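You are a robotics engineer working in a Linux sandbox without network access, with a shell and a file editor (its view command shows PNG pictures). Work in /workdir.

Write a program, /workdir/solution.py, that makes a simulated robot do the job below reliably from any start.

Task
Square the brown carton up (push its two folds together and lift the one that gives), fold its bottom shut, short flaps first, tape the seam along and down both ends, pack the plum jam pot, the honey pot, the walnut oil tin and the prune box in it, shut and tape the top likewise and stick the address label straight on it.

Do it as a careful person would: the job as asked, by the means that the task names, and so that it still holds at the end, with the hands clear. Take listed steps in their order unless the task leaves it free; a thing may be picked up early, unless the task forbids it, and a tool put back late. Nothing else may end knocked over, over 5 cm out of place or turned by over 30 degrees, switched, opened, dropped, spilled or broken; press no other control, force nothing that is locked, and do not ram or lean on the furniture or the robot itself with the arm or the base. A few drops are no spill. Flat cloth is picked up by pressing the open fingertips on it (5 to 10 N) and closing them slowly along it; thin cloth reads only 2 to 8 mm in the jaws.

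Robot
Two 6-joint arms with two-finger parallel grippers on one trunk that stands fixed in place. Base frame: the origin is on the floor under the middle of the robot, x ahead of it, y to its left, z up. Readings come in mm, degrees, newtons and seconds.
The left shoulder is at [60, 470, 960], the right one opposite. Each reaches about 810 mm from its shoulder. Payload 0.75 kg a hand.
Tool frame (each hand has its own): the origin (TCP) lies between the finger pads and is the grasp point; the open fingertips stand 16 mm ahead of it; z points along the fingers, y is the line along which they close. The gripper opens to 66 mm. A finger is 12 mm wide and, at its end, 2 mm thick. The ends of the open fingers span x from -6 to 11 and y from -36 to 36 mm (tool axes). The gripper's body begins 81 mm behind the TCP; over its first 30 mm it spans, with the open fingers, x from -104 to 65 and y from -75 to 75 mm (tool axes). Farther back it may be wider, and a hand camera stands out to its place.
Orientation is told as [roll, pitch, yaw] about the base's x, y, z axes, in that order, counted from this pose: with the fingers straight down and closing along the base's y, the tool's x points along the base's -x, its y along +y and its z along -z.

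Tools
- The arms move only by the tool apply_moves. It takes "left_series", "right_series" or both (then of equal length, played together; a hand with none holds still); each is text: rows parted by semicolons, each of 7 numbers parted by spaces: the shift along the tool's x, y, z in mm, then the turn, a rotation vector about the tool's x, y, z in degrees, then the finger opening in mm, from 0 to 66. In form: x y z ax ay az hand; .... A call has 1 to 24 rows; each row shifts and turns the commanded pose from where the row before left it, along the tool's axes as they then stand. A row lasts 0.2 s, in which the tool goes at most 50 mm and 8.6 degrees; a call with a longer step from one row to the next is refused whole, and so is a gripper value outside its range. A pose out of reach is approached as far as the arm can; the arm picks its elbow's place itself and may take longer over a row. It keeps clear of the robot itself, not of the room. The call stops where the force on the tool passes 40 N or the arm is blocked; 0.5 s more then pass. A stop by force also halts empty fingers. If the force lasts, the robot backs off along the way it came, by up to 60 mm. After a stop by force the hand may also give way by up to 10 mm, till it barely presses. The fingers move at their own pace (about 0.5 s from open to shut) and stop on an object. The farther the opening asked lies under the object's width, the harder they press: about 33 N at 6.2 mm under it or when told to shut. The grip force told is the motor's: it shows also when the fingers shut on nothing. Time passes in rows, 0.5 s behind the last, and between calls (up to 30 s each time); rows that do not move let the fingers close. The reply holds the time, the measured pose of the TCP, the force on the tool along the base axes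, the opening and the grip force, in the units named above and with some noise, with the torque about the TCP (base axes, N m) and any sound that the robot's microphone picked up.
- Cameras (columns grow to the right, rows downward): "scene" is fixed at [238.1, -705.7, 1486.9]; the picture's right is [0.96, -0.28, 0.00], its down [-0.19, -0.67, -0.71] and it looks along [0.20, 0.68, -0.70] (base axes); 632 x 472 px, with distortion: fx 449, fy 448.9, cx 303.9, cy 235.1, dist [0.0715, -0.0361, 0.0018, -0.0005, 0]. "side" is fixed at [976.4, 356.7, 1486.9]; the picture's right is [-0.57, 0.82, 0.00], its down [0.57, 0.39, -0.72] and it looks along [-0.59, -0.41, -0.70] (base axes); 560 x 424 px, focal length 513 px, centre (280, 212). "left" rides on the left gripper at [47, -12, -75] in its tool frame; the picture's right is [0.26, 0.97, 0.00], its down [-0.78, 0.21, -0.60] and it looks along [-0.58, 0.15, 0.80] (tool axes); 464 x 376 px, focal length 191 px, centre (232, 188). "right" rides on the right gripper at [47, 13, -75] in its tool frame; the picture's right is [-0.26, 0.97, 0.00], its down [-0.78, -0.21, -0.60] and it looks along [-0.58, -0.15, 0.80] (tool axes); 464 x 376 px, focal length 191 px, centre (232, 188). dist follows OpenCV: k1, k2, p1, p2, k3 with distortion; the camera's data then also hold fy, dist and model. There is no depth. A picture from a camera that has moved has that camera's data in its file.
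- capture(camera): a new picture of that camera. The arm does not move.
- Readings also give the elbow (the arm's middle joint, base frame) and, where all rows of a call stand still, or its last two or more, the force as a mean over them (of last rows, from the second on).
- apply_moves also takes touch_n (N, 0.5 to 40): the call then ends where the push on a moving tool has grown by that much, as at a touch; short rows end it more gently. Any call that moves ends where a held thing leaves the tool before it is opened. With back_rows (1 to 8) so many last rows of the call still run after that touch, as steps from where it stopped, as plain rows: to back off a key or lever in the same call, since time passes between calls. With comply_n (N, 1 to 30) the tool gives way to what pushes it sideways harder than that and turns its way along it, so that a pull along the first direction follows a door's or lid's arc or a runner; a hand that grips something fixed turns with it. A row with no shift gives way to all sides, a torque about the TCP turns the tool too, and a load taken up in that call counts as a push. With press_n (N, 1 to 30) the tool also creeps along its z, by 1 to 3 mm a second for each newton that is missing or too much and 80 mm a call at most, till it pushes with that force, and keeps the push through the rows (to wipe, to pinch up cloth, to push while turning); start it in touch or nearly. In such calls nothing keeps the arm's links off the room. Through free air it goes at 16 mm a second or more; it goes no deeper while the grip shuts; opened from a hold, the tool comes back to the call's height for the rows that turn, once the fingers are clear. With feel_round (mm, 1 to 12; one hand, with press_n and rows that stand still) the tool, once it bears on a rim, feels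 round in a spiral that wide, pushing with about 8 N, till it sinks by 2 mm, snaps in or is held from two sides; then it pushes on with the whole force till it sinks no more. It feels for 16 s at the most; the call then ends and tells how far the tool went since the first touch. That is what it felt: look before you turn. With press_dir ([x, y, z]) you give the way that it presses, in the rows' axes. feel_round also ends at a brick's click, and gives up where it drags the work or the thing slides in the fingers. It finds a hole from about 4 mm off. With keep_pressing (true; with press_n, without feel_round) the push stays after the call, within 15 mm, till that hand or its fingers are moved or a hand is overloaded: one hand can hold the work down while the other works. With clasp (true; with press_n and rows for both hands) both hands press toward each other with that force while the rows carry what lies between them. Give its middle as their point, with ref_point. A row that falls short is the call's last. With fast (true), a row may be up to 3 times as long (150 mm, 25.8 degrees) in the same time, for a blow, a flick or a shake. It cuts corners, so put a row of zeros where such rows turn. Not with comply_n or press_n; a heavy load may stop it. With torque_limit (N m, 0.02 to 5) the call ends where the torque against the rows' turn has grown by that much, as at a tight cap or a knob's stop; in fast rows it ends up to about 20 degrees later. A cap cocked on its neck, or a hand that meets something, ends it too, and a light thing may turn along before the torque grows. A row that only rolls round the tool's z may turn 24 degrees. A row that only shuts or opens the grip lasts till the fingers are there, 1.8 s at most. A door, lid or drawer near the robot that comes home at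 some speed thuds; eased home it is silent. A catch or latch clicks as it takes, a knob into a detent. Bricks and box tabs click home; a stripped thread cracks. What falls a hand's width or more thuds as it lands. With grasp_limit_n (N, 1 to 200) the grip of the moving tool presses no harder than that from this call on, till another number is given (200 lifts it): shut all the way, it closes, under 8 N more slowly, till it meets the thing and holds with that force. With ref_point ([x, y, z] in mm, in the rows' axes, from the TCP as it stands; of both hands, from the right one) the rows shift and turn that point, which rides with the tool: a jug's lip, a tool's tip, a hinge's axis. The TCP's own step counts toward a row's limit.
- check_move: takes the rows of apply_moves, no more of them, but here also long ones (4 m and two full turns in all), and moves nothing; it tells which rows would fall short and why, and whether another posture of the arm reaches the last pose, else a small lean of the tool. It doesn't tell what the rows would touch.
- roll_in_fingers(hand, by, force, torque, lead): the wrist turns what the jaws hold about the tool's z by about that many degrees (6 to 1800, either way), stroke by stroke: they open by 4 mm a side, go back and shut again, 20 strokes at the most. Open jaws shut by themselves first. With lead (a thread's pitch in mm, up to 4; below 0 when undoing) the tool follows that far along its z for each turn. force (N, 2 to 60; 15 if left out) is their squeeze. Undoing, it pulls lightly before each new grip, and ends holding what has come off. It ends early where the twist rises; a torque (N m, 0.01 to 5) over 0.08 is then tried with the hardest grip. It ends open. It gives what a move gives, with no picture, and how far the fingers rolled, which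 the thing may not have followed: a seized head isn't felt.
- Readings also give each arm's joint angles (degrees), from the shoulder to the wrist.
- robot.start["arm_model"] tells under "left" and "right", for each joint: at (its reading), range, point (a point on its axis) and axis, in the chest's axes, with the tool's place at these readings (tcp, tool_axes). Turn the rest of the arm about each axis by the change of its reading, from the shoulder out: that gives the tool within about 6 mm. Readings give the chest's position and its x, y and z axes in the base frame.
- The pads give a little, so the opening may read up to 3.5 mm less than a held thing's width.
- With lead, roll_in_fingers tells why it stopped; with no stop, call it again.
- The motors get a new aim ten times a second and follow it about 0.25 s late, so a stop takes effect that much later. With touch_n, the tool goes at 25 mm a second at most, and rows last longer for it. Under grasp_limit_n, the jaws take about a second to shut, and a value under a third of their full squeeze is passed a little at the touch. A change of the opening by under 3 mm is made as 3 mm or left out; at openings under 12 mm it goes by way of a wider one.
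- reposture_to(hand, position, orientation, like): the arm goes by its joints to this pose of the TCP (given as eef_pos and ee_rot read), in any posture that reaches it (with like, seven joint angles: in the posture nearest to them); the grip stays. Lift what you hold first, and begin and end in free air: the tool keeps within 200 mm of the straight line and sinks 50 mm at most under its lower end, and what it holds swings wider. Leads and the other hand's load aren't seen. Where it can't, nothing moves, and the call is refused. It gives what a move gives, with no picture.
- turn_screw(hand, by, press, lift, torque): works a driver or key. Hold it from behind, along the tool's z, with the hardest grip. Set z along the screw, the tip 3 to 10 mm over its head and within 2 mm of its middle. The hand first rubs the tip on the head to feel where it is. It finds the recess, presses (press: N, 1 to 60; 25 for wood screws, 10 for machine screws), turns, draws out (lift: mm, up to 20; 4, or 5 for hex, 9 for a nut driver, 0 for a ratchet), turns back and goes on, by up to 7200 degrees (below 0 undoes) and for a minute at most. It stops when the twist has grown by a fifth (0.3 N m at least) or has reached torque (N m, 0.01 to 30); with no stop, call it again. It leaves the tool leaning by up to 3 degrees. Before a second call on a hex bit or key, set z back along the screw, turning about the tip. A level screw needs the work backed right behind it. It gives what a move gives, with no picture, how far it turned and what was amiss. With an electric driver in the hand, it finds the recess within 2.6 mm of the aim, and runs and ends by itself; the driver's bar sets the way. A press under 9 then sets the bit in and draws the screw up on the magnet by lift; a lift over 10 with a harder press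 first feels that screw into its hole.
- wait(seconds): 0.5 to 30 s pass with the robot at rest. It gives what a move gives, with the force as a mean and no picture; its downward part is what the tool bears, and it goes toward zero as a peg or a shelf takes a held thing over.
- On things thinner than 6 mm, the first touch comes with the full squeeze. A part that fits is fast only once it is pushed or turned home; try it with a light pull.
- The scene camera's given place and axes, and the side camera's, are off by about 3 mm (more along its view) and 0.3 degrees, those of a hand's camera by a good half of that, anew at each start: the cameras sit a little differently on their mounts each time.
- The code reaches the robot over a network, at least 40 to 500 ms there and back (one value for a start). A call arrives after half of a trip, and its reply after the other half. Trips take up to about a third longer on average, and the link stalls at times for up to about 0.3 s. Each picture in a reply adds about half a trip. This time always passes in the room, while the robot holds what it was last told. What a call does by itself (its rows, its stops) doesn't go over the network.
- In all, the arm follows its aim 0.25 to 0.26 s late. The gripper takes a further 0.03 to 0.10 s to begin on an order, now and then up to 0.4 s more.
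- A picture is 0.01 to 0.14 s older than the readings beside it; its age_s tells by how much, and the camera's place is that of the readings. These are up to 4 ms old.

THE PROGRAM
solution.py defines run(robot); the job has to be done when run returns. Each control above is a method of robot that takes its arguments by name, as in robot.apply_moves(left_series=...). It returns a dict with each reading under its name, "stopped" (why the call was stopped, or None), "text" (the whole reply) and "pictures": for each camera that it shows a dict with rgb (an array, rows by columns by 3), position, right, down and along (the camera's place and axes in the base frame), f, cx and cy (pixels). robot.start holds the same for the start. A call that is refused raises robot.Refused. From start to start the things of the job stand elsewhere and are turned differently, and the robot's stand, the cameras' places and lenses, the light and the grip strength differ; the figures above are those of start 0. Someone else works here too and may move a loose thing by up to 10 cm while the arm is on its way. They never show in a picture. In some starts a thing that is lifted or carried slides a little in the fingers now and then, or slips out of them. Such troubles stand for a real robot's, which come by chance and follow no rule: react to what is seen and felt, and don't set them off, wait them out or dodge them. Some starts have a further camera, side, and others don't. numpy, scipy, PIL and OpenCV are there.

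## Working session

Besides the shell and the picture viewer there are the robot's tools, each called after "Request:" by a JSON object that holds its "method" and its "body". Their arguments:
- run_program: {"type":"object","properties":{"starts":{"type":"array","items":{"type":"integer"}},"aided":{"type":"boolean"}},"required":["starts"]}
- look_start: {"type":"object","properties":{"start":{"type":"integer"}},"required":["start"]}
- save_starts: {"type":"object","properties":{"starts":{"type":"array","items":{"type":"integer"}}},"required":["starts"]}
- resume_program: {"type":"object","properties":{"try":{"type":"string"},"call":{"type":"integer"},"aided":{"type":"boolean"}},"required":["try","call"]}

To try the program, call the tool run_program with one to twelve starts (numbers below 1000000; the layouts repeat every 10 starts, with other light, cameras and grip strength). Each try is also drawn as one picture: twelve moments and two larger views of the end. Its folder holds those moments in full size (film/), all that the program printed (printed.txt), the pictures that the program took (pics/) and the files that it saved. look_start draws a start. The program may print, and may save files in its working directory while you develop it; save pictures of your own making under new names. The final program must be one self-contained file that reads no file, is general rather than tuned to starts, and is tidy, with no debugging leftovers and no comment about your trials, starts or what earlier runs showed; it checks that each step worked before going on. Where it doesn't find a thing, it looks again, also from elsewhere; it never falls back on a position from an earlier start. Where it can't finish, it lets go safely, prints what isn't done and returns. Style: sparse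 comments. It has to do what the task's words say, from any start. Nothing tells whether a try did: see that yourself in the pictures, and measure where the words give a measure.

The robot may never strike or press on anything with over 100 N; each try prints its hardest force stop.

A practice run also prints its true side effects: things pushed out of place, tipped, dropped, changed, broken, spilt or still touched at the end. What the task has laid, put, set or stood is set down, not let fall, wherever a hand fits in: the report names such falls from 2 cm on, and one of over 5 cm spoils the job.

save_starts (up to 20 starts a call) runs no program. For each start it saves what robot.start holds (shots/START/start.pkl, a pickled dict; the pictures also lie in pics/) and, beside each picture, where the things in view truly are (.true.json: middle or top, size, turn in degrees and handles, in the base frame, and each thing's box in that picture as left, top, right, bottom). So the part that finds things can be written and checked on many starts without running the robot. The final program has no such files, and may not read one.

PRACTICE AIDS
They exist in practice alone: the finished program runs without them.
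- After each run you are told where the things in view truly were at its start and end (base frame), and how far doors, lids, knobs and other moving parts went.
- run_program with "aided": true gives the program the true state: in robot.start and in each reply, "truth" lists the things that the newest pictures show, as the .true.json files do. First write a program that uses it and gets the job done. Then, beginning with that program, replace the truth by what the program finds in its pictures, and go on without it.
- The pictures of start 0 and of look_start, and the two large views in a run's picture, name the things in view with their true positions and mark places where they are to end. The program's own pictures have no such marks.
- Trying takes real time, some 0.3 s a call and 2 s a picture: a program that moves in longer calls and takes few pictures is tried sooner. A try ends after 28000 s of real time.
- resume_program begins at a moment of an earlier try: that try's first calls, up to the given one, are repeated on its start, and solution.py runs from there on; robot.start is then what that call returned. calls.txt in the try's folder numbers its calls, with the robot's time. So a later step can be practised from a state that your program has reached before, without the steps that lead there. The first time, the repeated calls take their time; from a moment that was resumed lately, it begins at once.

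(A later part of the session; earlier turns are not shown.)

```bash
cd /workdir; cat src/c_camera.py src/c_edges.py src/d_carton.py src/d_things.py
```

```text
class View:
    """A picture with its lens and place. The place of a hand's picture follows the arm's calibration."""

    def __init__(self, picture, arm=None):
        self.rgb, self.arm = np.ascontiguousarray(picture['rgb'][:, :, :3], np.uint8), arm
        self.lens = np.array([[picture['f'], 0, picture['cx']], [0, picture.get('fy', picture['f']), picture['cy']], [0, 0, 1]])
        self.dist = np.array(picture.get('dist', np.zeros(5)), float)
        self.told = Pose(picture['position'], axes(picture['along'], x=picture['right']))
        if arm:
            self.q, self.on_tool = arm.q.copy(), arm.reading.inv @ self.told
        self.locate()

    def locate(self):
        self.pose = self.arm.pose_at(self.q) @ self.arm.mount @ self.on_tool if self.arm else self.told

    def project(self, points):
        """Pixels of points; those behind the camera or far off its axis land outside the picture."""
        local = self.pose.inv @ points
        depth = local[..., 2]
        seen = depth > (0.3 if self.arm else 0.6) * norm(local)
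        x, y = (local[..., k] / np.where(seen, depth, 1) for k in (0, 1))
        if self.dist.any():
            k1, k2, p1, p2, k3 = self.dist
            r2 = x * x + y * y
            gain = 1 + r2 * (k1 + r2 * (k2 + r2 * k3))
            x, y = x * gain + 2 * p1 * x * y + p2 * (r2 + 2 * x * x), y * gain + p1 * (r2 + 2 * y * y) + 2 * p2 * x * y
        pixels = np.stack([x, y], -1) * self.lens.diagonal()[:2] + self.lens[:2, 2]
        return np.where(seen[..., None], pixels, -1000.0)

    def blot_out(self, bodies):
        """Marks the pixels that these convex clouds of points cover as not to be used."""
        free = np.full(self.rgb.shape[:2], 255, np.uint8)
        for points in bodies:
            local = self.pose.inv @ points
            if local[:, 2].max() > 10:
                pixels = local[:, :2] / np.maximum(local[:, 2:], 5) * self.lens[0, 0] + self.lens[:2, 2]
                cv2.fillConvexPoly(free, cv2.convexHull(pixels.astype(np.int32)), 0)
        self.image = np.dstack([cv2.GaussianBlur(self.rgb, (0, 0), 0.6), cv2.erode(free, np.ones((7, 7)))])

    def sample(self, image, points):
        """Values of a picture-sized image at a two-dimensional grid of points; zero outside."""
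        pixels = self.project(points).astype(np.float32)
        return cv2.remap(image, pixels[..., 0], pixels[..., 1], cv2.INTER_LINEAR)


def finger_mask(views):
    """The pixels of a hand's camera that its own open fingers leave free."""
    dark = np.percentile([view.rgb.max(2) for view in views], 80, axis=0)
    dark = dark < 0.5 * np.percentile(dark, 80)
    return 1 - cv2.dilate(dark.astype(np.uint8), np.ones((7, 7)))


def features(view, free):
    """SIFT features of the picture as if it looked straight down: rays (camera axes), descriptors, angles."""
    focal, half = 240, 400
    down = lambda u, v: np.stack([(half - v) / focal, (half - u) / focal, -np.ones_like(u, float)], -1)
    points = view.pose.p + down(*np.meshgrid(np.arange(2 * half), np.arange(2 * half)))
    grey = (255 * (cv2.cvtColor(view.rgb, cv2.COLOR_RGB2GRAY) / 255) ** 0.7).astype(np.uint8)
    mask = cv2.erode(view.sample(free, points), np.ones((7, 7)))
    left, top, width, height = cv2.boundingRect(mask)
    used = np.s_[top:top + height + 1, left:left + width + 1]
    keys, words = cv2.SIFT_create(1500, contrastThreshold=0.012).detectAndCompute(view.sample(grey, points[used]), mask[used])
    if len(keys) < 2:
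        return np.zeros((2, 3)) + Z, np.zeros((2, 128), np.float32), np.zeros(2)
    rays = unit(down(*((np.array([key.pt for key in keys]) + (left, top)).T - 0.25)))
    return rays @ view.pose.R, np.sqrt(words / words.sum(1, keepdims=True)), np.array([key.angle for key in keys], np.float32)


def match_views(views, found):
    """Index pairs of views and the rays of the features that they share."""
    matches = []
    for i, j in itertools.combinations(range(len(views)), 2):
        (rays_i, words_i, angles_i), (rays_j, words_j, angles_j) = found[i], found[j]
        baseline = views[j].pose.p - views[i].pose.p
        if norm(baseline) < 30:
            continue
        likeness = words_i @ words_j.T
        likeness[np.abs(np.abs(angles_i[:, None] - angles_j) - 180) < 155] = 0
        rows, best = np.arange(len(rays_i)), likeness.argmax(1)
        top, mutual = likeness[rows, best], likeness.argmax(0)[best] == rows
        likeness[rows, best] = 0
        normals = unit(np.cross(baseline, rays_i @ views[i].pose.R.T))
        off_plane = np.abs((normals * (rays_j[best] @ views[j].pose.R.T)).sum(1))
        good = mutual & (1 - top < 0.56 * (1 - likeness.max(1))) & (off_plane < 0.25)
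        if good.sum() >= 6:
            matches.append(np.c_[np.tile([i, j], (good.sum(), 1)), rays_i[good], rays_j[best[good]]])
    if not matches:
        raise Failure('the hand cameras show nothing to calibrate the arms on')
    matches = np.vstack(matches)
    return matches[:, 0].astype(int), matches[:, 1].astype(int), matches[:, 2:5], matches[:, 5:]


class Calibration:
    """Joint offsets, arm bases and camera mounts from features that the hands' pictures share."""
    SPREAD = np.tile([1, 0.6, 0.6, 4, 4, 5, 4, 4, 4, 0.3, 0.3, 0.3, 1.5, 1.5, 1.5, 0.2, 0.2, 0.2], 2)

    def __init__(self, arms, views):
        self.arms, self.views = arms, views
        for arm in arms:
            arm.free = finger_mask([view for view in views if view.arm is arm])
        self.i, self.j, self.rays_i, self.rays_j = match_views(views, [features(view, view.arm.free) for view in views])

    def apply(self, values):
        for arm, own in zip(self.arms, values.reshape(2, 18)):
            arm.offsets, arm.mount = own[:6], Pose.small(own[12:])
            arm.base = Pose(arm.shoulder) @ Pose.small(own[6:12]) @ Pose(-arm.shoulder)
        for view in self.views:
            view.locate()
        return np.array([view.pose.p for view in self.views]), np.array([view.pose.R for view in self.views])

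    def rays(self, values):
        places, turns = self.apply(values)
        a, b = np.einsum('nij,nj->ni', turns[self.i], self.rays_i), np.einsum('nij,nj->ni', turns[self.j], self.rays_j)
        return places[self.i], places[self.j] - places[self.i], a, b

    def errors(self, values):
        _, baseline, a, b = self.rays(values)
        return (baseline * np.cross(a, b)).sum(1) / np.hypot(norm(np.cross(baseline, a)), norm(np.cross(baseline, b)))

    def solve(self):
        values = np.zeros(36)
        for scale in (0.08, 0.05, 0.03, 0.02, 0.012, 0.008, 0.005, 0.003, 0.002, 0.002, 0.002, 0.002):
            errors = self.errors(values)
            slopes = np.column_stack([(self.errors(values + 0.01 * step) - errors) / 0.01 for step in np.eye(36)])
            weights = 1 / (1 + (errors / scale) ** 2) ** 2 / max(2 * scale, 0.004) ** 2
            normal = (slopes.T * weights) @ slopes + np.diag(self.SPREAD ** -2.0)
            values = values - np.linalg.solve(normal, (slopes.T * weights) @ errors + values / self.SPREAD ** 2)
        self.values, self.good = values, np.abs(self.errors(values)) < 0.003
        self.covariance = np.linalg.inv(normal)
        return self.good.mean()

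    def points(self):
        place, baseline, a, b = self.rays(self.values)
        normal = np.cross(a, b)
        depth = (np.cross(baseline, b) * normal).sum(1) / (normal * normal).sum(1)
        return (place + a * depth[:, None])[self.good & (depth > 0) & (norm(normal) > 0.15)]
def ramp(value, low, high):
    return np.clip((value - low) / (high - low), 0, 1)


def tones(rgb):
    """Logarithms of brightness, red over green and green over blue."""
    red, green, blue = np.moveaxis(np.log(rgb[..., :3] + 12.0), -1, 0)
    return green, red - green, green - blue


# How much a colour looks like that of a thing, from its tones.
COLOURS = {'card': lambda light, red, yellow: ramp(red, 0.13, 0.24) * ramp(yellow, 0.25, 0.38) * ramp(red - yellow, 0.2, 0.05),
           'plum': lambda light, red, yellow: ramp(red - yellow, 0.1, 0.4) * ramp(yellow, 0.3, 0.1) * ramp(light, 4.7, 4.2),
           'honey': lambda light, red, yellow: ramp(yellow - red, 0.45, 0.8) * ramp(red, 0.1, 0.25),
           'green': lambda light, red, yellow: ramp(red, -0.02, -0.14) * ramp(yellow, 0.25, 0.4),
           'blue': lambda light, red, yellow: ramp(yellow, 0.02, -0.15) * ramp(red, 0.25, 0.1),
           'red': lambda light, red, yellow: ramp(red - yellow, 0.08, 0.25) * ramp(red, 0.25, 0.4),
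           'white': lambda light, red, yellow: ramp(light, 4.5, 4.9) * ramp(yellow, 0.32, 0.22) * ramp(red, 0.3, 0.2),
           'any': lambda light, red, yellow: np.ones_like(light)}


def outline(corners, step=18):
    """Pieces of a convex polygon's border: middle, half length and the way to its inside."""
    pieces = []
    for a, b in zip(corners, np.roll(corners, -1, 0)):
        count = int(np.ceil(norm(b - a) / step))
        inward = np.mean(corners, 0) - a
        inward = unit(inward - unit(b - a) * (inward @ unit(b - a)))
        pieces += [(a + (b - a) * (k + 0.5) / count, (b - a) / count / 2, inward) for k in range(count)]
    return np.array(pieces)


def rectangle(length, width, centre=0 * Z, step=18):
    return outline(centre + vec((1, 1, 0), (-1, 1, 0), (-1, -1, 0), (1, -1, 0)) * (length / 2, width / 2, 0), step)


def circle(radius, centre=0 * Z, count=24):
    return outline(np.array([centre + radius * heading(angle) for angle in np.arange(count) * 360 / count]), radius)


def cuboid(size, centre):
    """Edges and box of a block."""
    faces = [rectangle(*size[:2], centre + side * size[2] / 2 * Z) for side in (1, -1)]
    return np.vstack(faces), [(Pose(centre), size / 2)]


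def placed(pose, edges):
    return edges @ pose.R.T + vec(1, 0, 0)[:, None] * pose.p


def hidden(points, eye, boxes):
    """Which of the points lie behind one of the boxes."""
    covered = np.zeros(len(points), bool)
    for frame, half in boxes:
        origin, ends = frame.inv @ eye, frame.inv @ (points + 4 * unit(eye - points))
        crossings = (vec(-1, 1)[:, None, None] * (half - 1) - origin) / (ends - origin + 1e-9)
        covered |= np.maximum(crossings.min(0).max(1), 0) < np.minimum(crossings.max(0).min(1), 1)
    return covered


def probe(view, edges, boxes, colour, reach):
    """Looks across the edges that are in sight for steps in colour.

    Gives their indices, the direction across each, the size of a pixel there, the offsets tried and the evidence at these."""
    middle, along, inward = edges.transpose(1, 0, 2)
    ray = middle - view.pose.p
    across, pixel = np.cross(unit(ray), along), np.abs(ray @ view.pose.R[:, 2]) / view.lens[0, 0]
    seen = (norm(across) > pixel) & (view.sample(view.image, middle[None])[0, :, 3] > 0)
    seen[seen] = ~hidden(middle[seen], view.pose.p, boxes)
    if not seen.any():
        return None
    across = unit(across[seen] * np.copysign(1, (across * inward).sum(1))[seen, None])
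    middle, along, pixel = middle[seen], along[seen], pixel[seen]
    step = np.maximum(reach / 24, 0.45 * pixel)
    offsets, gap = step[:, None] * np.arange(-24, 25), np.maximum(1.2 * pixel, step)[:, None]
    sides = []
    for shift in (offsets + gap, offsets - gap, offsets + 2.2 * gap):
        line = middle[:, None] + shift[..., None] * across[:, None]
        sides.append(np.mean([view.sample(view.image, line + share * along[:, None]) for share in (-0.75, -0.25, 0.25, 0.75)], 0))
    contrast = sum((gain * (inner - outer)) ** 2 for gain, inner, outer in zip((5, 18, 10), tones(sides[0]), tones(sides[1])))
    peak = contrast >= ndimage.maximum_filter1d(contrast, 3, axis=1)
    evidence = peak * contrast / (contrast + 1) * (0.15 + 0.85 * COLOURS[colour](*tones(sides[2])))
    usable = np.minimum(sides[0][..., 3], sides[1][..., 3]) > 250
    return np.flatnonzero(seen), across, pixel, offsets, np.where(usable, evidence, 0), usable


class Match:
    """Fits a shape to the edges in pictures. shape(values) gives its edges and its boxes; values start from zero."""

    def __init__(self, views, shape, spread, colour='any', slack=1.5):
        self.views, self.shape, self.spread, self.colour = views, shape, np.array(spread, float), colour
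        self.slack = slack
        self.centre = self.values = np.zeros(len(spread))
        self.random = np.random.default_rng(0)
        self.score, self.quality, self.support, self.doubt = 0.0, 0.0, 0.0, self.spread

    def measure(self, reach):
        edges, boxes = self.shape(self.values)
        slopes = np.stack([(self.shape(self.values + 0.1 * step)[0] - edges)[:, 0] / 0.1 for step in np.eye(len(self.values))], -1)
        found = [each for view in self.views for each in [probe(view, edges, boxes, self.colour, reach)] if each]
        if not found:
            return False
        index, across, self.pixel, self.offsets, self.evidence, self.usable = map(np.concatenate, zip(*found))
        self.slopes = np.einsum('ni,nik->nk', across, slopes[index])
        return True

    def search(self, reach, blur, share=1.0):
        """Takes the best of many random changes. Returns its score."""
        if not self.measure(reach):
            return 0.0
        width = (blur + self.pixel)[:, None, None]
        nearness = np.maximum(1 - ((self.offsets[:, :, None] - self.offsets[:, None]) / width) ** 2, 0)
        scores = np.where(self.usable, (self.evidence[:, None] * nearness).max(2), 0.3)
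        scores[:, [0, -1]] = 0.15
        step, rows, best = self.offsets[:, 25], np.arange(len(scores)), np.zeros(len(self.values))
        for stage in range(8):
            changed = self.random.random((500, len(best))) < (np.arange(len(best)) < 3 if stage < 2 else 0.35)
            tries = best + changed * self.random.normal(size=changed.shape) * self.spread * share * (1.2 if stage < 4 else 0.4)
            tries[0] = best
            cells = np.clip(np.rint(tries @ self.slopes.T / step) + 24, 0, 48).astype(int)
            total = scores[rows, cells].sum(1) - 0.6 * (((self.values + tries - self.centre) / self.spread) ** 2).sum(1)
            best = tries[total.argmax()]
        self.values = self.values + best
        return total.max() - 0.3 * len(rows)

    def polish(self, blur):
        if not self.measure(6):
            return
        change = np.zeros(len(self.values))
        for width in np.linspace(2 * blur, blur, 5):
            misses = self.offsets - (self.slopes @ change)[:, None]
            pulls = self.evidence ** 2 * np.exp(-0.5 * (misses / (width + 0.6 * self.pixel[:, None])) ** 2)
            trust = pulls.sum(1) / (pulls.sum(1) + 0.1)
            weights = trust / (self.slack + self.pixel) ** 2
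            normal = (self.slopes.T * weights) @ self.slopes + np.diag(self.spread ** -2)
            wanted = (pulls * misses).sum(1) / (pulls.sum(1) + 1e-9)
            change += np.linalg.solve(normal, self.slopes.T @ (weights * wanted) - (self.values + change - self.centre) / self.spread ** 2)
        self.values, self.doubt = self.values + change, np.sqrt(np.linalg.inv(normal).diagonal())
        self.support = trust.sum()
        self.quality = self.support / (len(trust) + 3)

    def fit(self, starts=None):
        """Searches round each start, which sets the first values, and refines the most promising."""
        tried = []
        for start in [[]] if starts is None else starts:
            self.centre = self.values = np.r_[start, np.zeros(len(self.spread) - len(start))]
            tried.append((self.search(34, 5), self.centre, self.values))
        refined = []
        for _, self.centre, self.values in sorted(tried, key=lambda each: -each[0])[:3]:
            self.search(24, 4, 0.6)
            refined.append((self.search(12, 2.5, 0.3), self.centre, self.values))
        self.score, self.centre, self.values = max(refined, key=lambda each: each[0])
        for blur in (1.2, 0.8):
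            self.polish(blur)
        return self


def spots(views, colour, height, region, size, count=4):
    """Places on a level plane where the pictures agree on a patch of this colour and about this size."""
    grid = block(*region, (height, height), step=2)
    grid = grid.reshape(-1, (grid[:, 0] == grid[0, 0]).sum(), 3)
    votes, weights = 0.0, 0.05
    for view in views:
        seen, ray = view.sample(view.image, grid), grid - view.pose.p
        weight = (seen[..., 3] > 250) * (ray[..., 2] / norm(ray)) ** 2 * 250 / norm(ray)
        votes, weights = votes + weight * COLOURS[colour](*tones(seen)), weights + weight
    inner, outer = (ndimage.gaussian_filter(votes / weights, size * share / 2) for share in (0.3, 0.9))
    score = inner - outer
    peaks = np.argwhere((score == ndimage.maximum_filter(score, 15)) & (score > 0.06))
    return [grid[i, j] for i, j in sorted(peaks, key=lambda peak: -score[tuple(peak)])[:count]]
TABLE = 740.0
LENGTH, WIDTH, HEIGHT, FLAP, CARD = 220.0, 150.0, 101.0, 76.0, 3.5
LONG, SHORT = ('front', 'back'), ('left', 'right')
TOP, BOTTOM = 1, -1


def panel_edges(width):
    """A wall's creases at its top, its bottom and one side, and a flap's free edges."""
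    flat = lambda half, low, high: outline(vec((half, 0, low), (half, 0, high), (-half, 0, high), (-half, 0, low)) - CARD / 2 * Y, 25)
    wall, flap = flat(width / 2 + CARD, -HEIGHT / 2 - 1, HEIGHT / 2 + 1), flat(width / 2 - 3, 0, FLAP)
    return [wall[wall[:, 2] @ inward > 0.5] for inward in (-Z, Z, -X)], flap[flap[:, 2, 2] < 0.5]


PANEL_EDGES = [panel_edges(WIDTH), panel_edges(LENGTH)]


class Carton:
    """The carton: z points to its top, x along the seam to its left wall, y to its back wall."""

    def __init__(self, pose, shear=90.0, folds=None, taped=()):
        self.pose, self.shear, self.taped = pose, shear, taped
        self.folds = {(side, end): 0.0 for side in LONG + SHORT for end in (TOP, BOTTOM)} | (folds or {})

    def but(self, pose=None, shear=None, folds=None, taped=()):
        return Carton(pose or self.pose, shear or self.shear, self.folds | (folds or {}), self.taped + taped)

    def wall(self, side):
        """Frame in the middle of a wall: y points inward."""
        slant = WIDTH / 2 * heading(180 - self.shear)
        middle, turn = {'front': (-slant, 0), 'back': (slant, 180), 'left': (LENGTH / 2 * X, 180 - self.shear),
                        'right': (-LENGTH / 2 * X, -self.shear)}[side]
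        return self.pose @ Pose(middle, rot_z(turn)) @ Pose(-CARD / 2 * Y)

    def hinge(self, side, end):
        """Frame in the middle of a crease: y points inward, z along the unfolded flap."""
        return self.wall(side) @ Pose(end * (HEIGHT / 2 - CARD * (side in SHORT)) * Z, rot_y(90 - 90 * end))

    def flap(self, side, end, fold=None):
        return self.hinge(side, end) @ Pose(R=rot_x(-(self.folds[side, end] if fold is None else fold)))

    def panels(self):
        """Frame, half width and the span along z of every wall and flap."""
        for side in LONG + SHORT:
            half = (LENGTH if side in LONG else WIDTH) / 2
            yield self.wall(side), half, -HEIGHT / 2, HEIGHT / 2
            for end in (TOP, BOTTOM):
                yield self.flap(side, end), half - 3, 0, FLAP

    def points(self, step=300):
        return np.vstack([frame @ block((-half, half), (0, 0), (low, high), step=step) for frame, half, low, high in self.panels()])

    def boxes(self):
        return [(frame @ Pose((low + high) / 2 * Z), vec(half, CARD / 2, (high - low) / 2)) for frame, half, low, high in self.panels()]

    def edges(self, like):
        """The outer edges, without those of taped flaps and the creases that lie flat in the carton `like`."""
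        pieces = []
        for side in LONG + SHORT:
            wall, flap = PANEL_EDGES[side in LONG]
            bent = [abs(like.folds[side, TOP]) > 18, abs(like.folds[side, BOTTOM]) > 18, like.shear > 18 or side in SHORT]
            pieces += [placed(self.wall(side), edges) for edges, shown in zip(wall, bent) if shown]
            pieces += [placed(self.flap(side, end), flap) for end in (TOP, BOTTOM) if end not in self.taped]
        return np.vstack(pieces)

    def resting(self, gap=0.0):
        """The same carton with its lowest point that far over the table."""
        return self.but(self.pose + (TABLE + gap - self.points()[:, 2].min()) * Z)

    def grasp(self, side, end, along, radius, roll=1, lean=0.0):
        """Tool pose that takes a flap from its free edge."""
        return self.flap(side, end) @ Pose.placing(TIP, vec(along, 0, radius), rot_y(lean) @ axes(-Z, x=roll * X))


GUN = np.vstack([block((-12, 170), (0, 30), (-29, 29), step=25), block((174, 294), (23, 43), (-20, 20), step=25)]
                + [vec(103, 60, side) + 50 * heading(angle) for angle in range(0, 360, 30) for side in (-25, 25)])
GOODS = {'plum jam pot': vec(52, 52, 62), 'honey pot': vec(52, 52, 62),
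         'walnut oil tin': vec(70, 40, 60), 'prune box': vec(85, 45, 40)}
LABEL = vec(114, 76)
class Thing:
    """A rigid thing: its edges, the boxes that hide them, its bulk, and the coloured patch on top by which it is found."""

    def __init__(self, edges, boxes, bulk, colour, patch, size, region, rest, turns, border='any'):
        self.edges, self.boxes, self.bulk, self.colour, self.patch, self.size = edges, boxes, bulk, colour, patch, size
        self.region, self.rest, self.turns, self.border = region, rest, turns, border

    def at(self, pose):
        return placed(pose, self.edges), [(pose @ frame, half) for frame, half in self.boxes]

    def tint(self, views, pose):
        """How well the patch has its colour, in the picture that shows that best."""
        points = pose @ (self.patch + block(*[(-0.3 * self.size, 0.3 * self.size)] * 2, (0, 0), step=3))[None]
        seen = [each[each[..., 3] > 250] for view in views for each in [view.sample(view.image, points)]]
        return max(COLOURS[self.colour](*tones(each)).sum() / max(len(each), 0.15 * points.shape[1]) for each in seen)

    def refine(self, views, pose, turns=(0,), rise=0.3):
        moved = lambda values: pose.turned(values[2] * Z, pose @ self.patch) + vec(*values[:2], values[3])
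        spread = (6, 6, 8 if len(self.turns) > 1 else 0.1, rise)
        match = Match(views, lambda values: self.at(moved(values)), spread, self.border).fit([(0, 0, turn) for turn in turns])
        match.pose = moved(match.values)
        match.good = match.quality > 0.55 and match.doubt[:2].max() < 1.4 and self.tint(views, match.pose) > 0.3
        return match

    def find(self, views, rise=0.3):
        """The match at the first patch of the right colour that has the thing's shape."""
        for spot in spots(views, self.colour, (self.rest @ self.patch)[2], self.region, self.size):
            match = self.refine(views, Pose.placing(self.patch, spot, self.rest.R), self.turns, rise)
            if match.good:
                return match
        return None


def package(name, colour):
    size, region, rest = GOODS[name], ((290, 680), (100, 500)), Pose(TABLE * Z)
    top = size[2] * Z
    edges, boxes = cuboid(size - vec(1, 1, 0), top / 2)
    if 'pot' in name:
        return Thing(np.vstack([circle(25, top - Z, 16), circle(18.7, top, 12)]), [], boxes, colour, top, 37, region, rest, [0])
    return Thing(edges, boxes, boxes, colour, top, size[1], region, rest, range(0, 180, 20))


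def tape_gun():
    """Its origin is the middle of the roller; x points to the handle, y to the roll, z down when it lies."""
    hub = vec(104.5, 58.7, -25.5)
    handle, boxes = cuboid(vec(131, 15.5, 28.5), vec(228, 32.6, 0))
    far_rim = circle(54, hub + 49.7 * Z, 36)
    edges = np.vstack([circle(37.5, hub, 36), circle(54, hub, 36), far_rim[far_rim[:, 0, 0] > 130], circle(12.3, hub * Z, 8), handle])
    roll = [(Pose(hub * (1, 1, 0), rot_z(turn)), vec(47, 25, 24)) for turn in (0, 60, 120)]
    return Thing(edges, boxes + roll, [(Pose((140, 50, 0)), vec(154, 63, 29))], 'red', hub, 70,
                 ((540, 840), (60, 320)), Pose((0, 0, TABLE + 29), axes(-Z, x=Y)), range(-45, 46, 15))


THINGS = {'plum jam pot': package('plum jam pot', 'plum'), 'honey pot': package('honey pot', 'honey'),
          'walnut oil tin': package('walnut oil tin', 'green'), 'prune box': package('prune box', 'blue'), 'tape gun': tape_gun(),
          'label': Thing(rectangle(*LABEL, step=12), [], [(Pose((15, 0, -37)), vec(72, 60, 38))], 'white', 18 * X, 76,
                         ((290, 640), (-500, -220)), Pose((TABLE + 75) * Z), range(-45, 46, 15), 'white')}


def carton_match(views, guess, spread, starts=None):
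    """Fits the carton's place, turn, shear and folds."""
    lowest = lambda carton: min(carton.wall(side).p[2] for side in LONG)

    def changed(values):
        x, y, yaw, shear = values[:4]
        folds = {flap: fold + change for (flap, fold), change in zip(guess.folds.items(), values[4:])}
        carton = guess.but(Pose(guess.pose.p, rot_z(yaw) @ guess.pose.R), guess.shear + shear, folds)
        return carton.but(carton.pose + vec(x, y, lowest(guess) - lowest(carton)))

    def shape(values):
        carton = changed(values)
        return carton.edges(guess), carton.boxes()

    match = Match(views, shape, spread, 'card').fit(starts)
    match.carton = changed(match.values)
    return match


def flap_match(views, carton, flap, folds):
    """Fits the fold of one flap, starting from each of these angles."""
    def shape(values):
        folded = carton.but(folds={flap: values[0]})
        return placed(folded.flap(*flap), PANEL_EDGES[flap[0] in LONG][1]), folded.boxes()

    return Match(views, shape, [7], 'card').fit([[fold] for fold in folds])


def flat_carton(x, y):
    carton = Carton(Pose(R=axes(X, x=Y)), 2)
    return carton.but(carton.pose + vec(x, y, TABLE + 2) - carton.wall('front').p)
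```

```bash
cd /workdir; cat src/e_travel.py src/f_sight.py
```

```text
FURNITURE = [(Pose((800, 0, TABLE - 30)), vec(510, 1000, 30)),  # the table
             (Pose((-100, 0, 813)), vec(280, 700, 30)),  # the robot's platform
             (Pose((640, -170, TABLE), rot_y(20)) @ Pose((100, 0, 200)), vec(100, 240, 220))]  # the back of the bench


def distance(points, boxes):
    """How far each point is from the nearest box."""
    return np.min([norm(np.maximum(np.abs(frame.inv @ points) - half, 0)) for frame, half in boxes], axis=0)


class Traveller(Body):
    """Finds free ways for the arms among the known things."""

    def __init__(self, robot):
        super().__init__(robot)
        self.things = {}

    def clearance(self, arm, joints):
        """Distance from the arm, at each of these postures, to the things and to the other arm."""
        other = self.right if arm is self.left else self.left
        centres, radii = other.shell(other.aim_q, other.grip)
        shells = [arm.shell(q, arm.grip) for q in joints]
        points, own = np.array([shell[0] for shell in shells]), shells[0][1]
        gaps = np.array([(cdist(each, centres) - radii).min(1) for each in points])
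        return (np.minimum(gaps, distance(points, FURNITURE + self.boxes)) - own).min(1)

    @property
    def boxes(self):
        return sum(self.things.values(), [])

    def roomy(self, arm, poses, enough, lift=0):
        """Those of the poses within easy reach that leave the hand enough room, or else the most."""
        poses = [pose for pose in poses if any(q[2] > 46 and arm.margin(q) > 4 for q in arm.solutions(pose))]
        require(poses, f'the {arm.name} hand cannot reach so far')
        points = np.vstack([hand_points(arm.grip), arm.load])
        rooms = [min(enough, distance(pose @ points + np.linspace(0 * Z, lift * Z, 5)[:, None], self.boxes).min()) for pose in poses]
        return [pose for pose, room in zip(poses, rooms) if room > max(rooms) - 1.5]

    def find_way(self, arm, goal, room):
        """Corners of a short way by the joints that keeps this much room, or less only near its ends."""
        ends, random = np.array([arm.aim_q, goal]), np.random.default_rng(0)
        tight = self.clearance(arm, ends)

        def free(joints):
            wanted = np.minimum(room, (tight + cdist(joints[:, :3], ends[:, :3])).min(1) - 2)
            return self.clearance(arm, joints) >= wanted

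        def passable(a, b):
            joints = np.linspace(a, b, int(np.abs((b - a) / (1.5, 1.5, 2, 5, 5, 10)).max()) + 2)
            return all(free(joints[k::4]).all() for k in (2, 0, 1, 3) if k < len(joints))

        if passable(*ends):
            return [goal]
        retreats = [arm.joints_for(arm.pose_at(q).ahead(-back) + up * Z, q)
                    for q in ends for back, up in ((50, 0), (0, 60), (50, 100), (120, 0), (0, 180))]
        strewn = ends[0] + random.random((150, 1)) * (goal - ends[0]) + vec(0, -20, 0, 0, 0, 0) + random.normal(size=(150, 6)) * 22
        strewn[:, 4] = np.sign(goal[4]) * np.maximum(np.abs(strewn[:, 4]), 12)
        corners = np.array([q for q in [*retreats, *strewn] if q is not None and arm.margin(q) > 3 and q[2] > 52])
        corners = np.vstack([ends, corners[free(corners)]])
        weighted = corners * (1, 1, 0.7, 0.4, 0.4, 0.2)
        costs, checked = cdist(weighted, weighted) ** 1.2 + 25, set()
        for _ in range(250):
            before = dijkstra(costs, indices=1, return_predecessors=True)[1]
            if before[0] < 0:
                break
            way = [0]
            while way[-1] != 1:
                way.append(before[way[-1]])
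            for leg in zip(way, way[1:]):
                if leg not in checked and not passable(*corners[list(leg)]):
                    costs[leg] = costs[leg[::-1]] = 0
                    break
                checked.add(leg)
            else:
                return list(corners[way[1:]])
        return None

    def travel(self, arm, *routes, wrist=0):
        """Goes to the start of whichever route of poses suits the arm best, and returns that route."""
        options = []
        for route in routes:
            poses = dense(route if isinstance(route, list) else [route])
            for q in arm.solutions(poses[0]):
                path = arm.track(poses, q)
                if path and wrist * q[4] >= 0:
                    ease = min(20, min(map(arm.margin, path))) + min(20, min(abs(each[4]) for each in path))
                    options.append((ease - norm(q - arm.aim_q) / 60 - 3 * (q[4] * arm.aim_q[4] < 0), q, route))
        for room, (_, q, route) in itertools.product((40, 22), sorted(options, key=lambda option: -option[0])):
            way = self.find_way(arm, q, room)
            if way:
                if not all(self.swing(arm, corner) for corner in way):
                    raise Failure(f'the {arm.name} arm was stopped on its way')
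                return route
        raise Failure(f'the {arm.name} arm finds no way to {np.round(poses[0].p)}')

    def approach(self, arm, grip, *routes):
        """Travels with the fingers set to this opening."""
        if grip < arm.grip:
            self.set_grip(arm, grip)
        arm.grip = grip
        return self.travel(arm, *routes)
SURVEY = vec((-5, 1, 118, 41, 67, -44), (21, 16, 85, 27, 51, -130), (53, -12, 132, -68, 45, -104), (61, 18, 88, -47, 52, -53),
             (64, 36, 69, -53, 76, -74), (68, 9, 95, -41, 70, -13), (49, 37, 63, 6, 95, -2), (35, 31, 63, 11, 50, 81),
             (44, 36, 69, 35, 32, 118), (30, 35, 63, -9, 85, 78))


class Sight(Traveller):
    """Keeps track of where things are."""

    def view(self, camera, with_load=False):
        arm = {each.name: each for each in self.arms}.get(camera)
        view = View(self.call('capture', camera=camera)['pictures'][camera], arm)
        if not arm:
            view.pose = self.fixed[camera] @ view.told
        loads = [each.pose @ each.load for each in self.arms if len(each.load) and not with_load]
        view.blot_out([part for each in self.arms for part in each.bodies(each is arm)] + loads)
        return view

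    def views(self, *arms, **options):
        return [self.view(camera, **options) for camera in [*self.fixed, *(arm.name for arm in arms)]]

    def peer(self, arm, target, distance=250, attempt=0):
        """A picture of the target from above, with the target clear of the fingers."""
        toward = atand(*(target - arm.shoulder)[1::-1])
        poses = []
        for side, slope in itertools.product(np.roll((0, 50, -50), -attempt)[:2], (72, 58)):
            sight = heading(toward + side, -slope)
            for roll in range(0, 360, 45):
                camera = Pose(target - distance * sight, axes(sight, x=heading(roll)) @ rot_x(-24))
                poses.append(camera @ arm.camera.inv)
        near = lambda pose: min((norm(q - arm.aim_q) for q in arm.solutions(pose) if q[2] > 55 and q[4] * arm.aim_q[4] > 0), default=999)
        self.travel(arm, *sorted(self.roomy(arm, poses, 50), key=near)[:4])
        self.call('wait', seconds=0.5)
        return self.view(arm.name)

    def calibrate(self):
        """Shows the bench to both hands' cameras from many sides and corrects the arms' readings by what they see."""
        views = []
        require(self.swing(self.right, SURVEY[0]), 'the right arm is blocked')
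        for arm in self.arms:
            for q in SURVEY:
                require(self.swing(arm, q), f'the {arm.name} arm is blocked')
                self.call('wait', seconds=0.5)
                views.append(self.view(arm.name))
            arm.camera = views[-1].on_tool
            self.swing(arm, SURVEY[0] if arm is self.left else SURVEY[2])
        require(Calibration(self.arms, views).solve() > 0.25, 'the arms cannot be calibrated')
        return views

    def level(self, views, places, rises):
        """Shifts the arms so that things which stand on the table lie at its height."""
        terms = np.c_[np.ones(len(places)), (np.array(places)[:, :2] - (470, 0)) * np.radians(1)]
        rise, along_x, along_y = np.linalg.solve(terms.T @ terms + np.diag([0.05, 50, 50]), terms.T @ rises)
        shift = Pose(-rise * Z).turned(vec(-along_y, along_x, 0), vec(470, 0, TABLE))
        for arm in self.arms:
            arm.base = shift @ arm.base
            arm.pose = arm.pose_at(arm.q)
        for view in views:
            view.locate()

    def align(self, camera):
        """Corrects the aim of a fixed camera by the things that the hands have found."""
        view = self.view(camera)
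        parts = [THINGS[name].at(pose) for name, pose in self.places.items()] + [(self.carton.edges(self.carton), self.carton.boxes())]
        edges, boxes = np.vstack([part[0] for part in parts]), sum((part[1] for part in parts), [])
        middle = vec(470, 0, TABLE)
        frame = Pose(middle, axes(middle - view.pose.p, x=X))
        swivel = lambda values: Pose().turned(frame.R @ vec(-values[1], values[0], 0) * 57.3 / norm(middle - view.pose.p), view.pose.p)
        moved = lambda values: swivel(values) @ frame @ Pose(values[3] * Z, rot_z(values[2])) @ frame.inv
        shape = lambda values: (placed(moved(values), edges), [(moved(values) @ pose, half) for pose, half in boxes])
        match = Match([view], shape, (7, 7, 0.3, 5)).fit()
        if match.quality > 0.4 and match.support > 20:
            self.fixed[camera] = moved(match.values).inv
        else:
            del self.fixed[camera]
        return match

    def survey(self):
        self.fixed = {camera: Pose() for camera in self.robot.start['pictures'] if camera not in ('left', 'right')}
        self.places = {}
        views = self.calibrate()
        found = {name: thing.find(views, rise=3) for name, thing in THINGS.items()}
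        found = {name: match.pose for name, match in found.items() if match}
        require(found, 'nothing of the job is to be seen')
        self.level(views, [pose.p for pose in found.values()], [pose.p[2] - THINGS[name].rest.p[2] for name, pose in found.items()])
        for name, pose in found.items():
            self.note(name, THINGS[name].refine(views, self.note(name, pose)).pose)
        self.carton = flat_carton(450, 20)
        if not self.accept(self.search_carton(views[::2], self.carton)):
            self.look_again(self.carton)
        for name in THINGS:
            if name not in found:
                self.find(name)
        for camera in list(self.fixed):
            self.align(camera)

    def note(self, name, pose):
        thing = THINGS[name]
        pose = self.places[name] = Pose((*pose.p[:2], thing.rest.p[2]), pose.R)
        self.things[name] = [(pose @ frame, half) for frame, half in thing.bulk]
        return pose

    def spot(self, name, views):
        """Finds a thing in these pictures: where it was last seen, or else anywhere on its part of the bench."""
        thing = THINGS[name]
        match = name in self.places and thing.refine(views, self.places[name])
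        if not (match and match.good):
            match = thing.find(views)
        return match and self.note(name, match.pose)

    def find(self, name):
        """Goes to look for a thing, from several sides if need be."""
        thing = THINGS[name]
        arm = self.right if name == 'label' else self.left
        middle = vec(*np.mean(thing.region, 1), TABLE)
        for attempt in range(5):
            target = self.places[name] @ thing.patch if name in self.places and attempt < 3 else middle
            pose = self.spot(name, [self.peer(arm, target, 230 + 25 * attempt, attempt)])
            if pose:
                return pose
        raise Failure(f'the {name} is not to be found')

    def close_in(self, arm, name, routes, **options):
        """Goes to the start of one of routes(place) and looks whether the thing is still there. Returns that route."""
        place = self.places[name]
        for _ in range(4):
            del self.things[name]
            choices = routes(place)
            self.note(name, place)
            route = self.travel(arm, *choices, **options)
            self.call('wait', seconds=0.5)
            seen = self.spot(name, [self.view(arm.name)])
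            if seen and norm(seen.p - place.p) < 10 and place.gap(seen)[1] < 8:
                del self.things[name]
                return [seen @ place.inv @ pose for pose in route]
            place = seen or self.find(name)
        raise Failure(f'the {name} does not stay in sight')

    def leeway(self, guess):
        """How far place, turn, shear and folds may be from the guess."""
        folds = [0.05 if abs(wrap(fold, 90)) < 0.5 else 10 if fold != self.carton.folds[flap] else 3 for flap, fold in guess.folds.items()]
        return [9, 9, 5, 0.05 if guess.shear < 5 else 8 if guess.shear != self.carton.shear else 1.5] + folds

    def assume(self, carton):
        self.carton, self.things['carton'] = carton, carton.boxes()

    def accept(self, match, enough=0.45):
        good = match.quality > enough and match.support > 15
        if good:
            self.assume(match.carton)
        return good

    def search_carton(self, views, guess):
        starts = itertools.product(range(-105, 106, 42), range(-105, 106, 42), (-12, 12))
        return carton_match(views, guess, self.leeway(guess), starts)

    def look(self, guess=None):
        """Finds the carton, near where it is thought to be. If it is not seen, the guess stands."""
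        guess, self.pictures = guess or self.carton, self.views(*self.arms)
        near = carton_match(self.pictures, guess, self.leeway(guess))
        if self.accept(near):
            return True
        wide = self.search_carton(self.pictures, guess)
        self.assume(guess)
        stayed = norm(near.carton.pose.p - guess.pose.p) < 12 and near.quality > wide.quality - 0.04
        return self.accept(near, 0.33) if stayed else self.accept(wide, 0.42)

    def review(self, *flaps):
        """Corrects the folds of these flaps where the last pictures clearly show other ones."""
        for flap in flaps:
            own, best = (flap_match(self.pictures, self.carton, flap, folds) for folds in ([self.carton.folds[flap]], range(-60, 91, 15)))
            if best.score > max(own.score, 0) + 3:
                self.assume(self.carton.but(folds={flap: best.values[0]}))

    def look_again(self, *guesses):
        """Looks for the carton, in any of these states, from other sides."""
        for attempt in range(3):
            self.pictures = [self.peer(self.left, self.carton.pose.p + 40 * Z, 280, attempt), *self.views(self.right)]
            if self.accept(max((self.search_carton(self.pictures, guess) for guess in guesses), key=lambda match: match.quality)):
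                return
        raise Failure('the carton is not to be seen')

    def come_to(self, plan):
        """Takes the hands to plan(), {arm: (grip, route)}, and does so anew if the carton turns out to be elsewhere."""
        for attempt in range(3):
            before = self.carton.pose
            for arm, (grip, route) in plan().items():
                self.approach(arm, grip, route)
            if not self.look() and not attempt:
                self.look_again(self.carton)
            elif before.gap(self.carton.pose)[0] < 15:
                return
```

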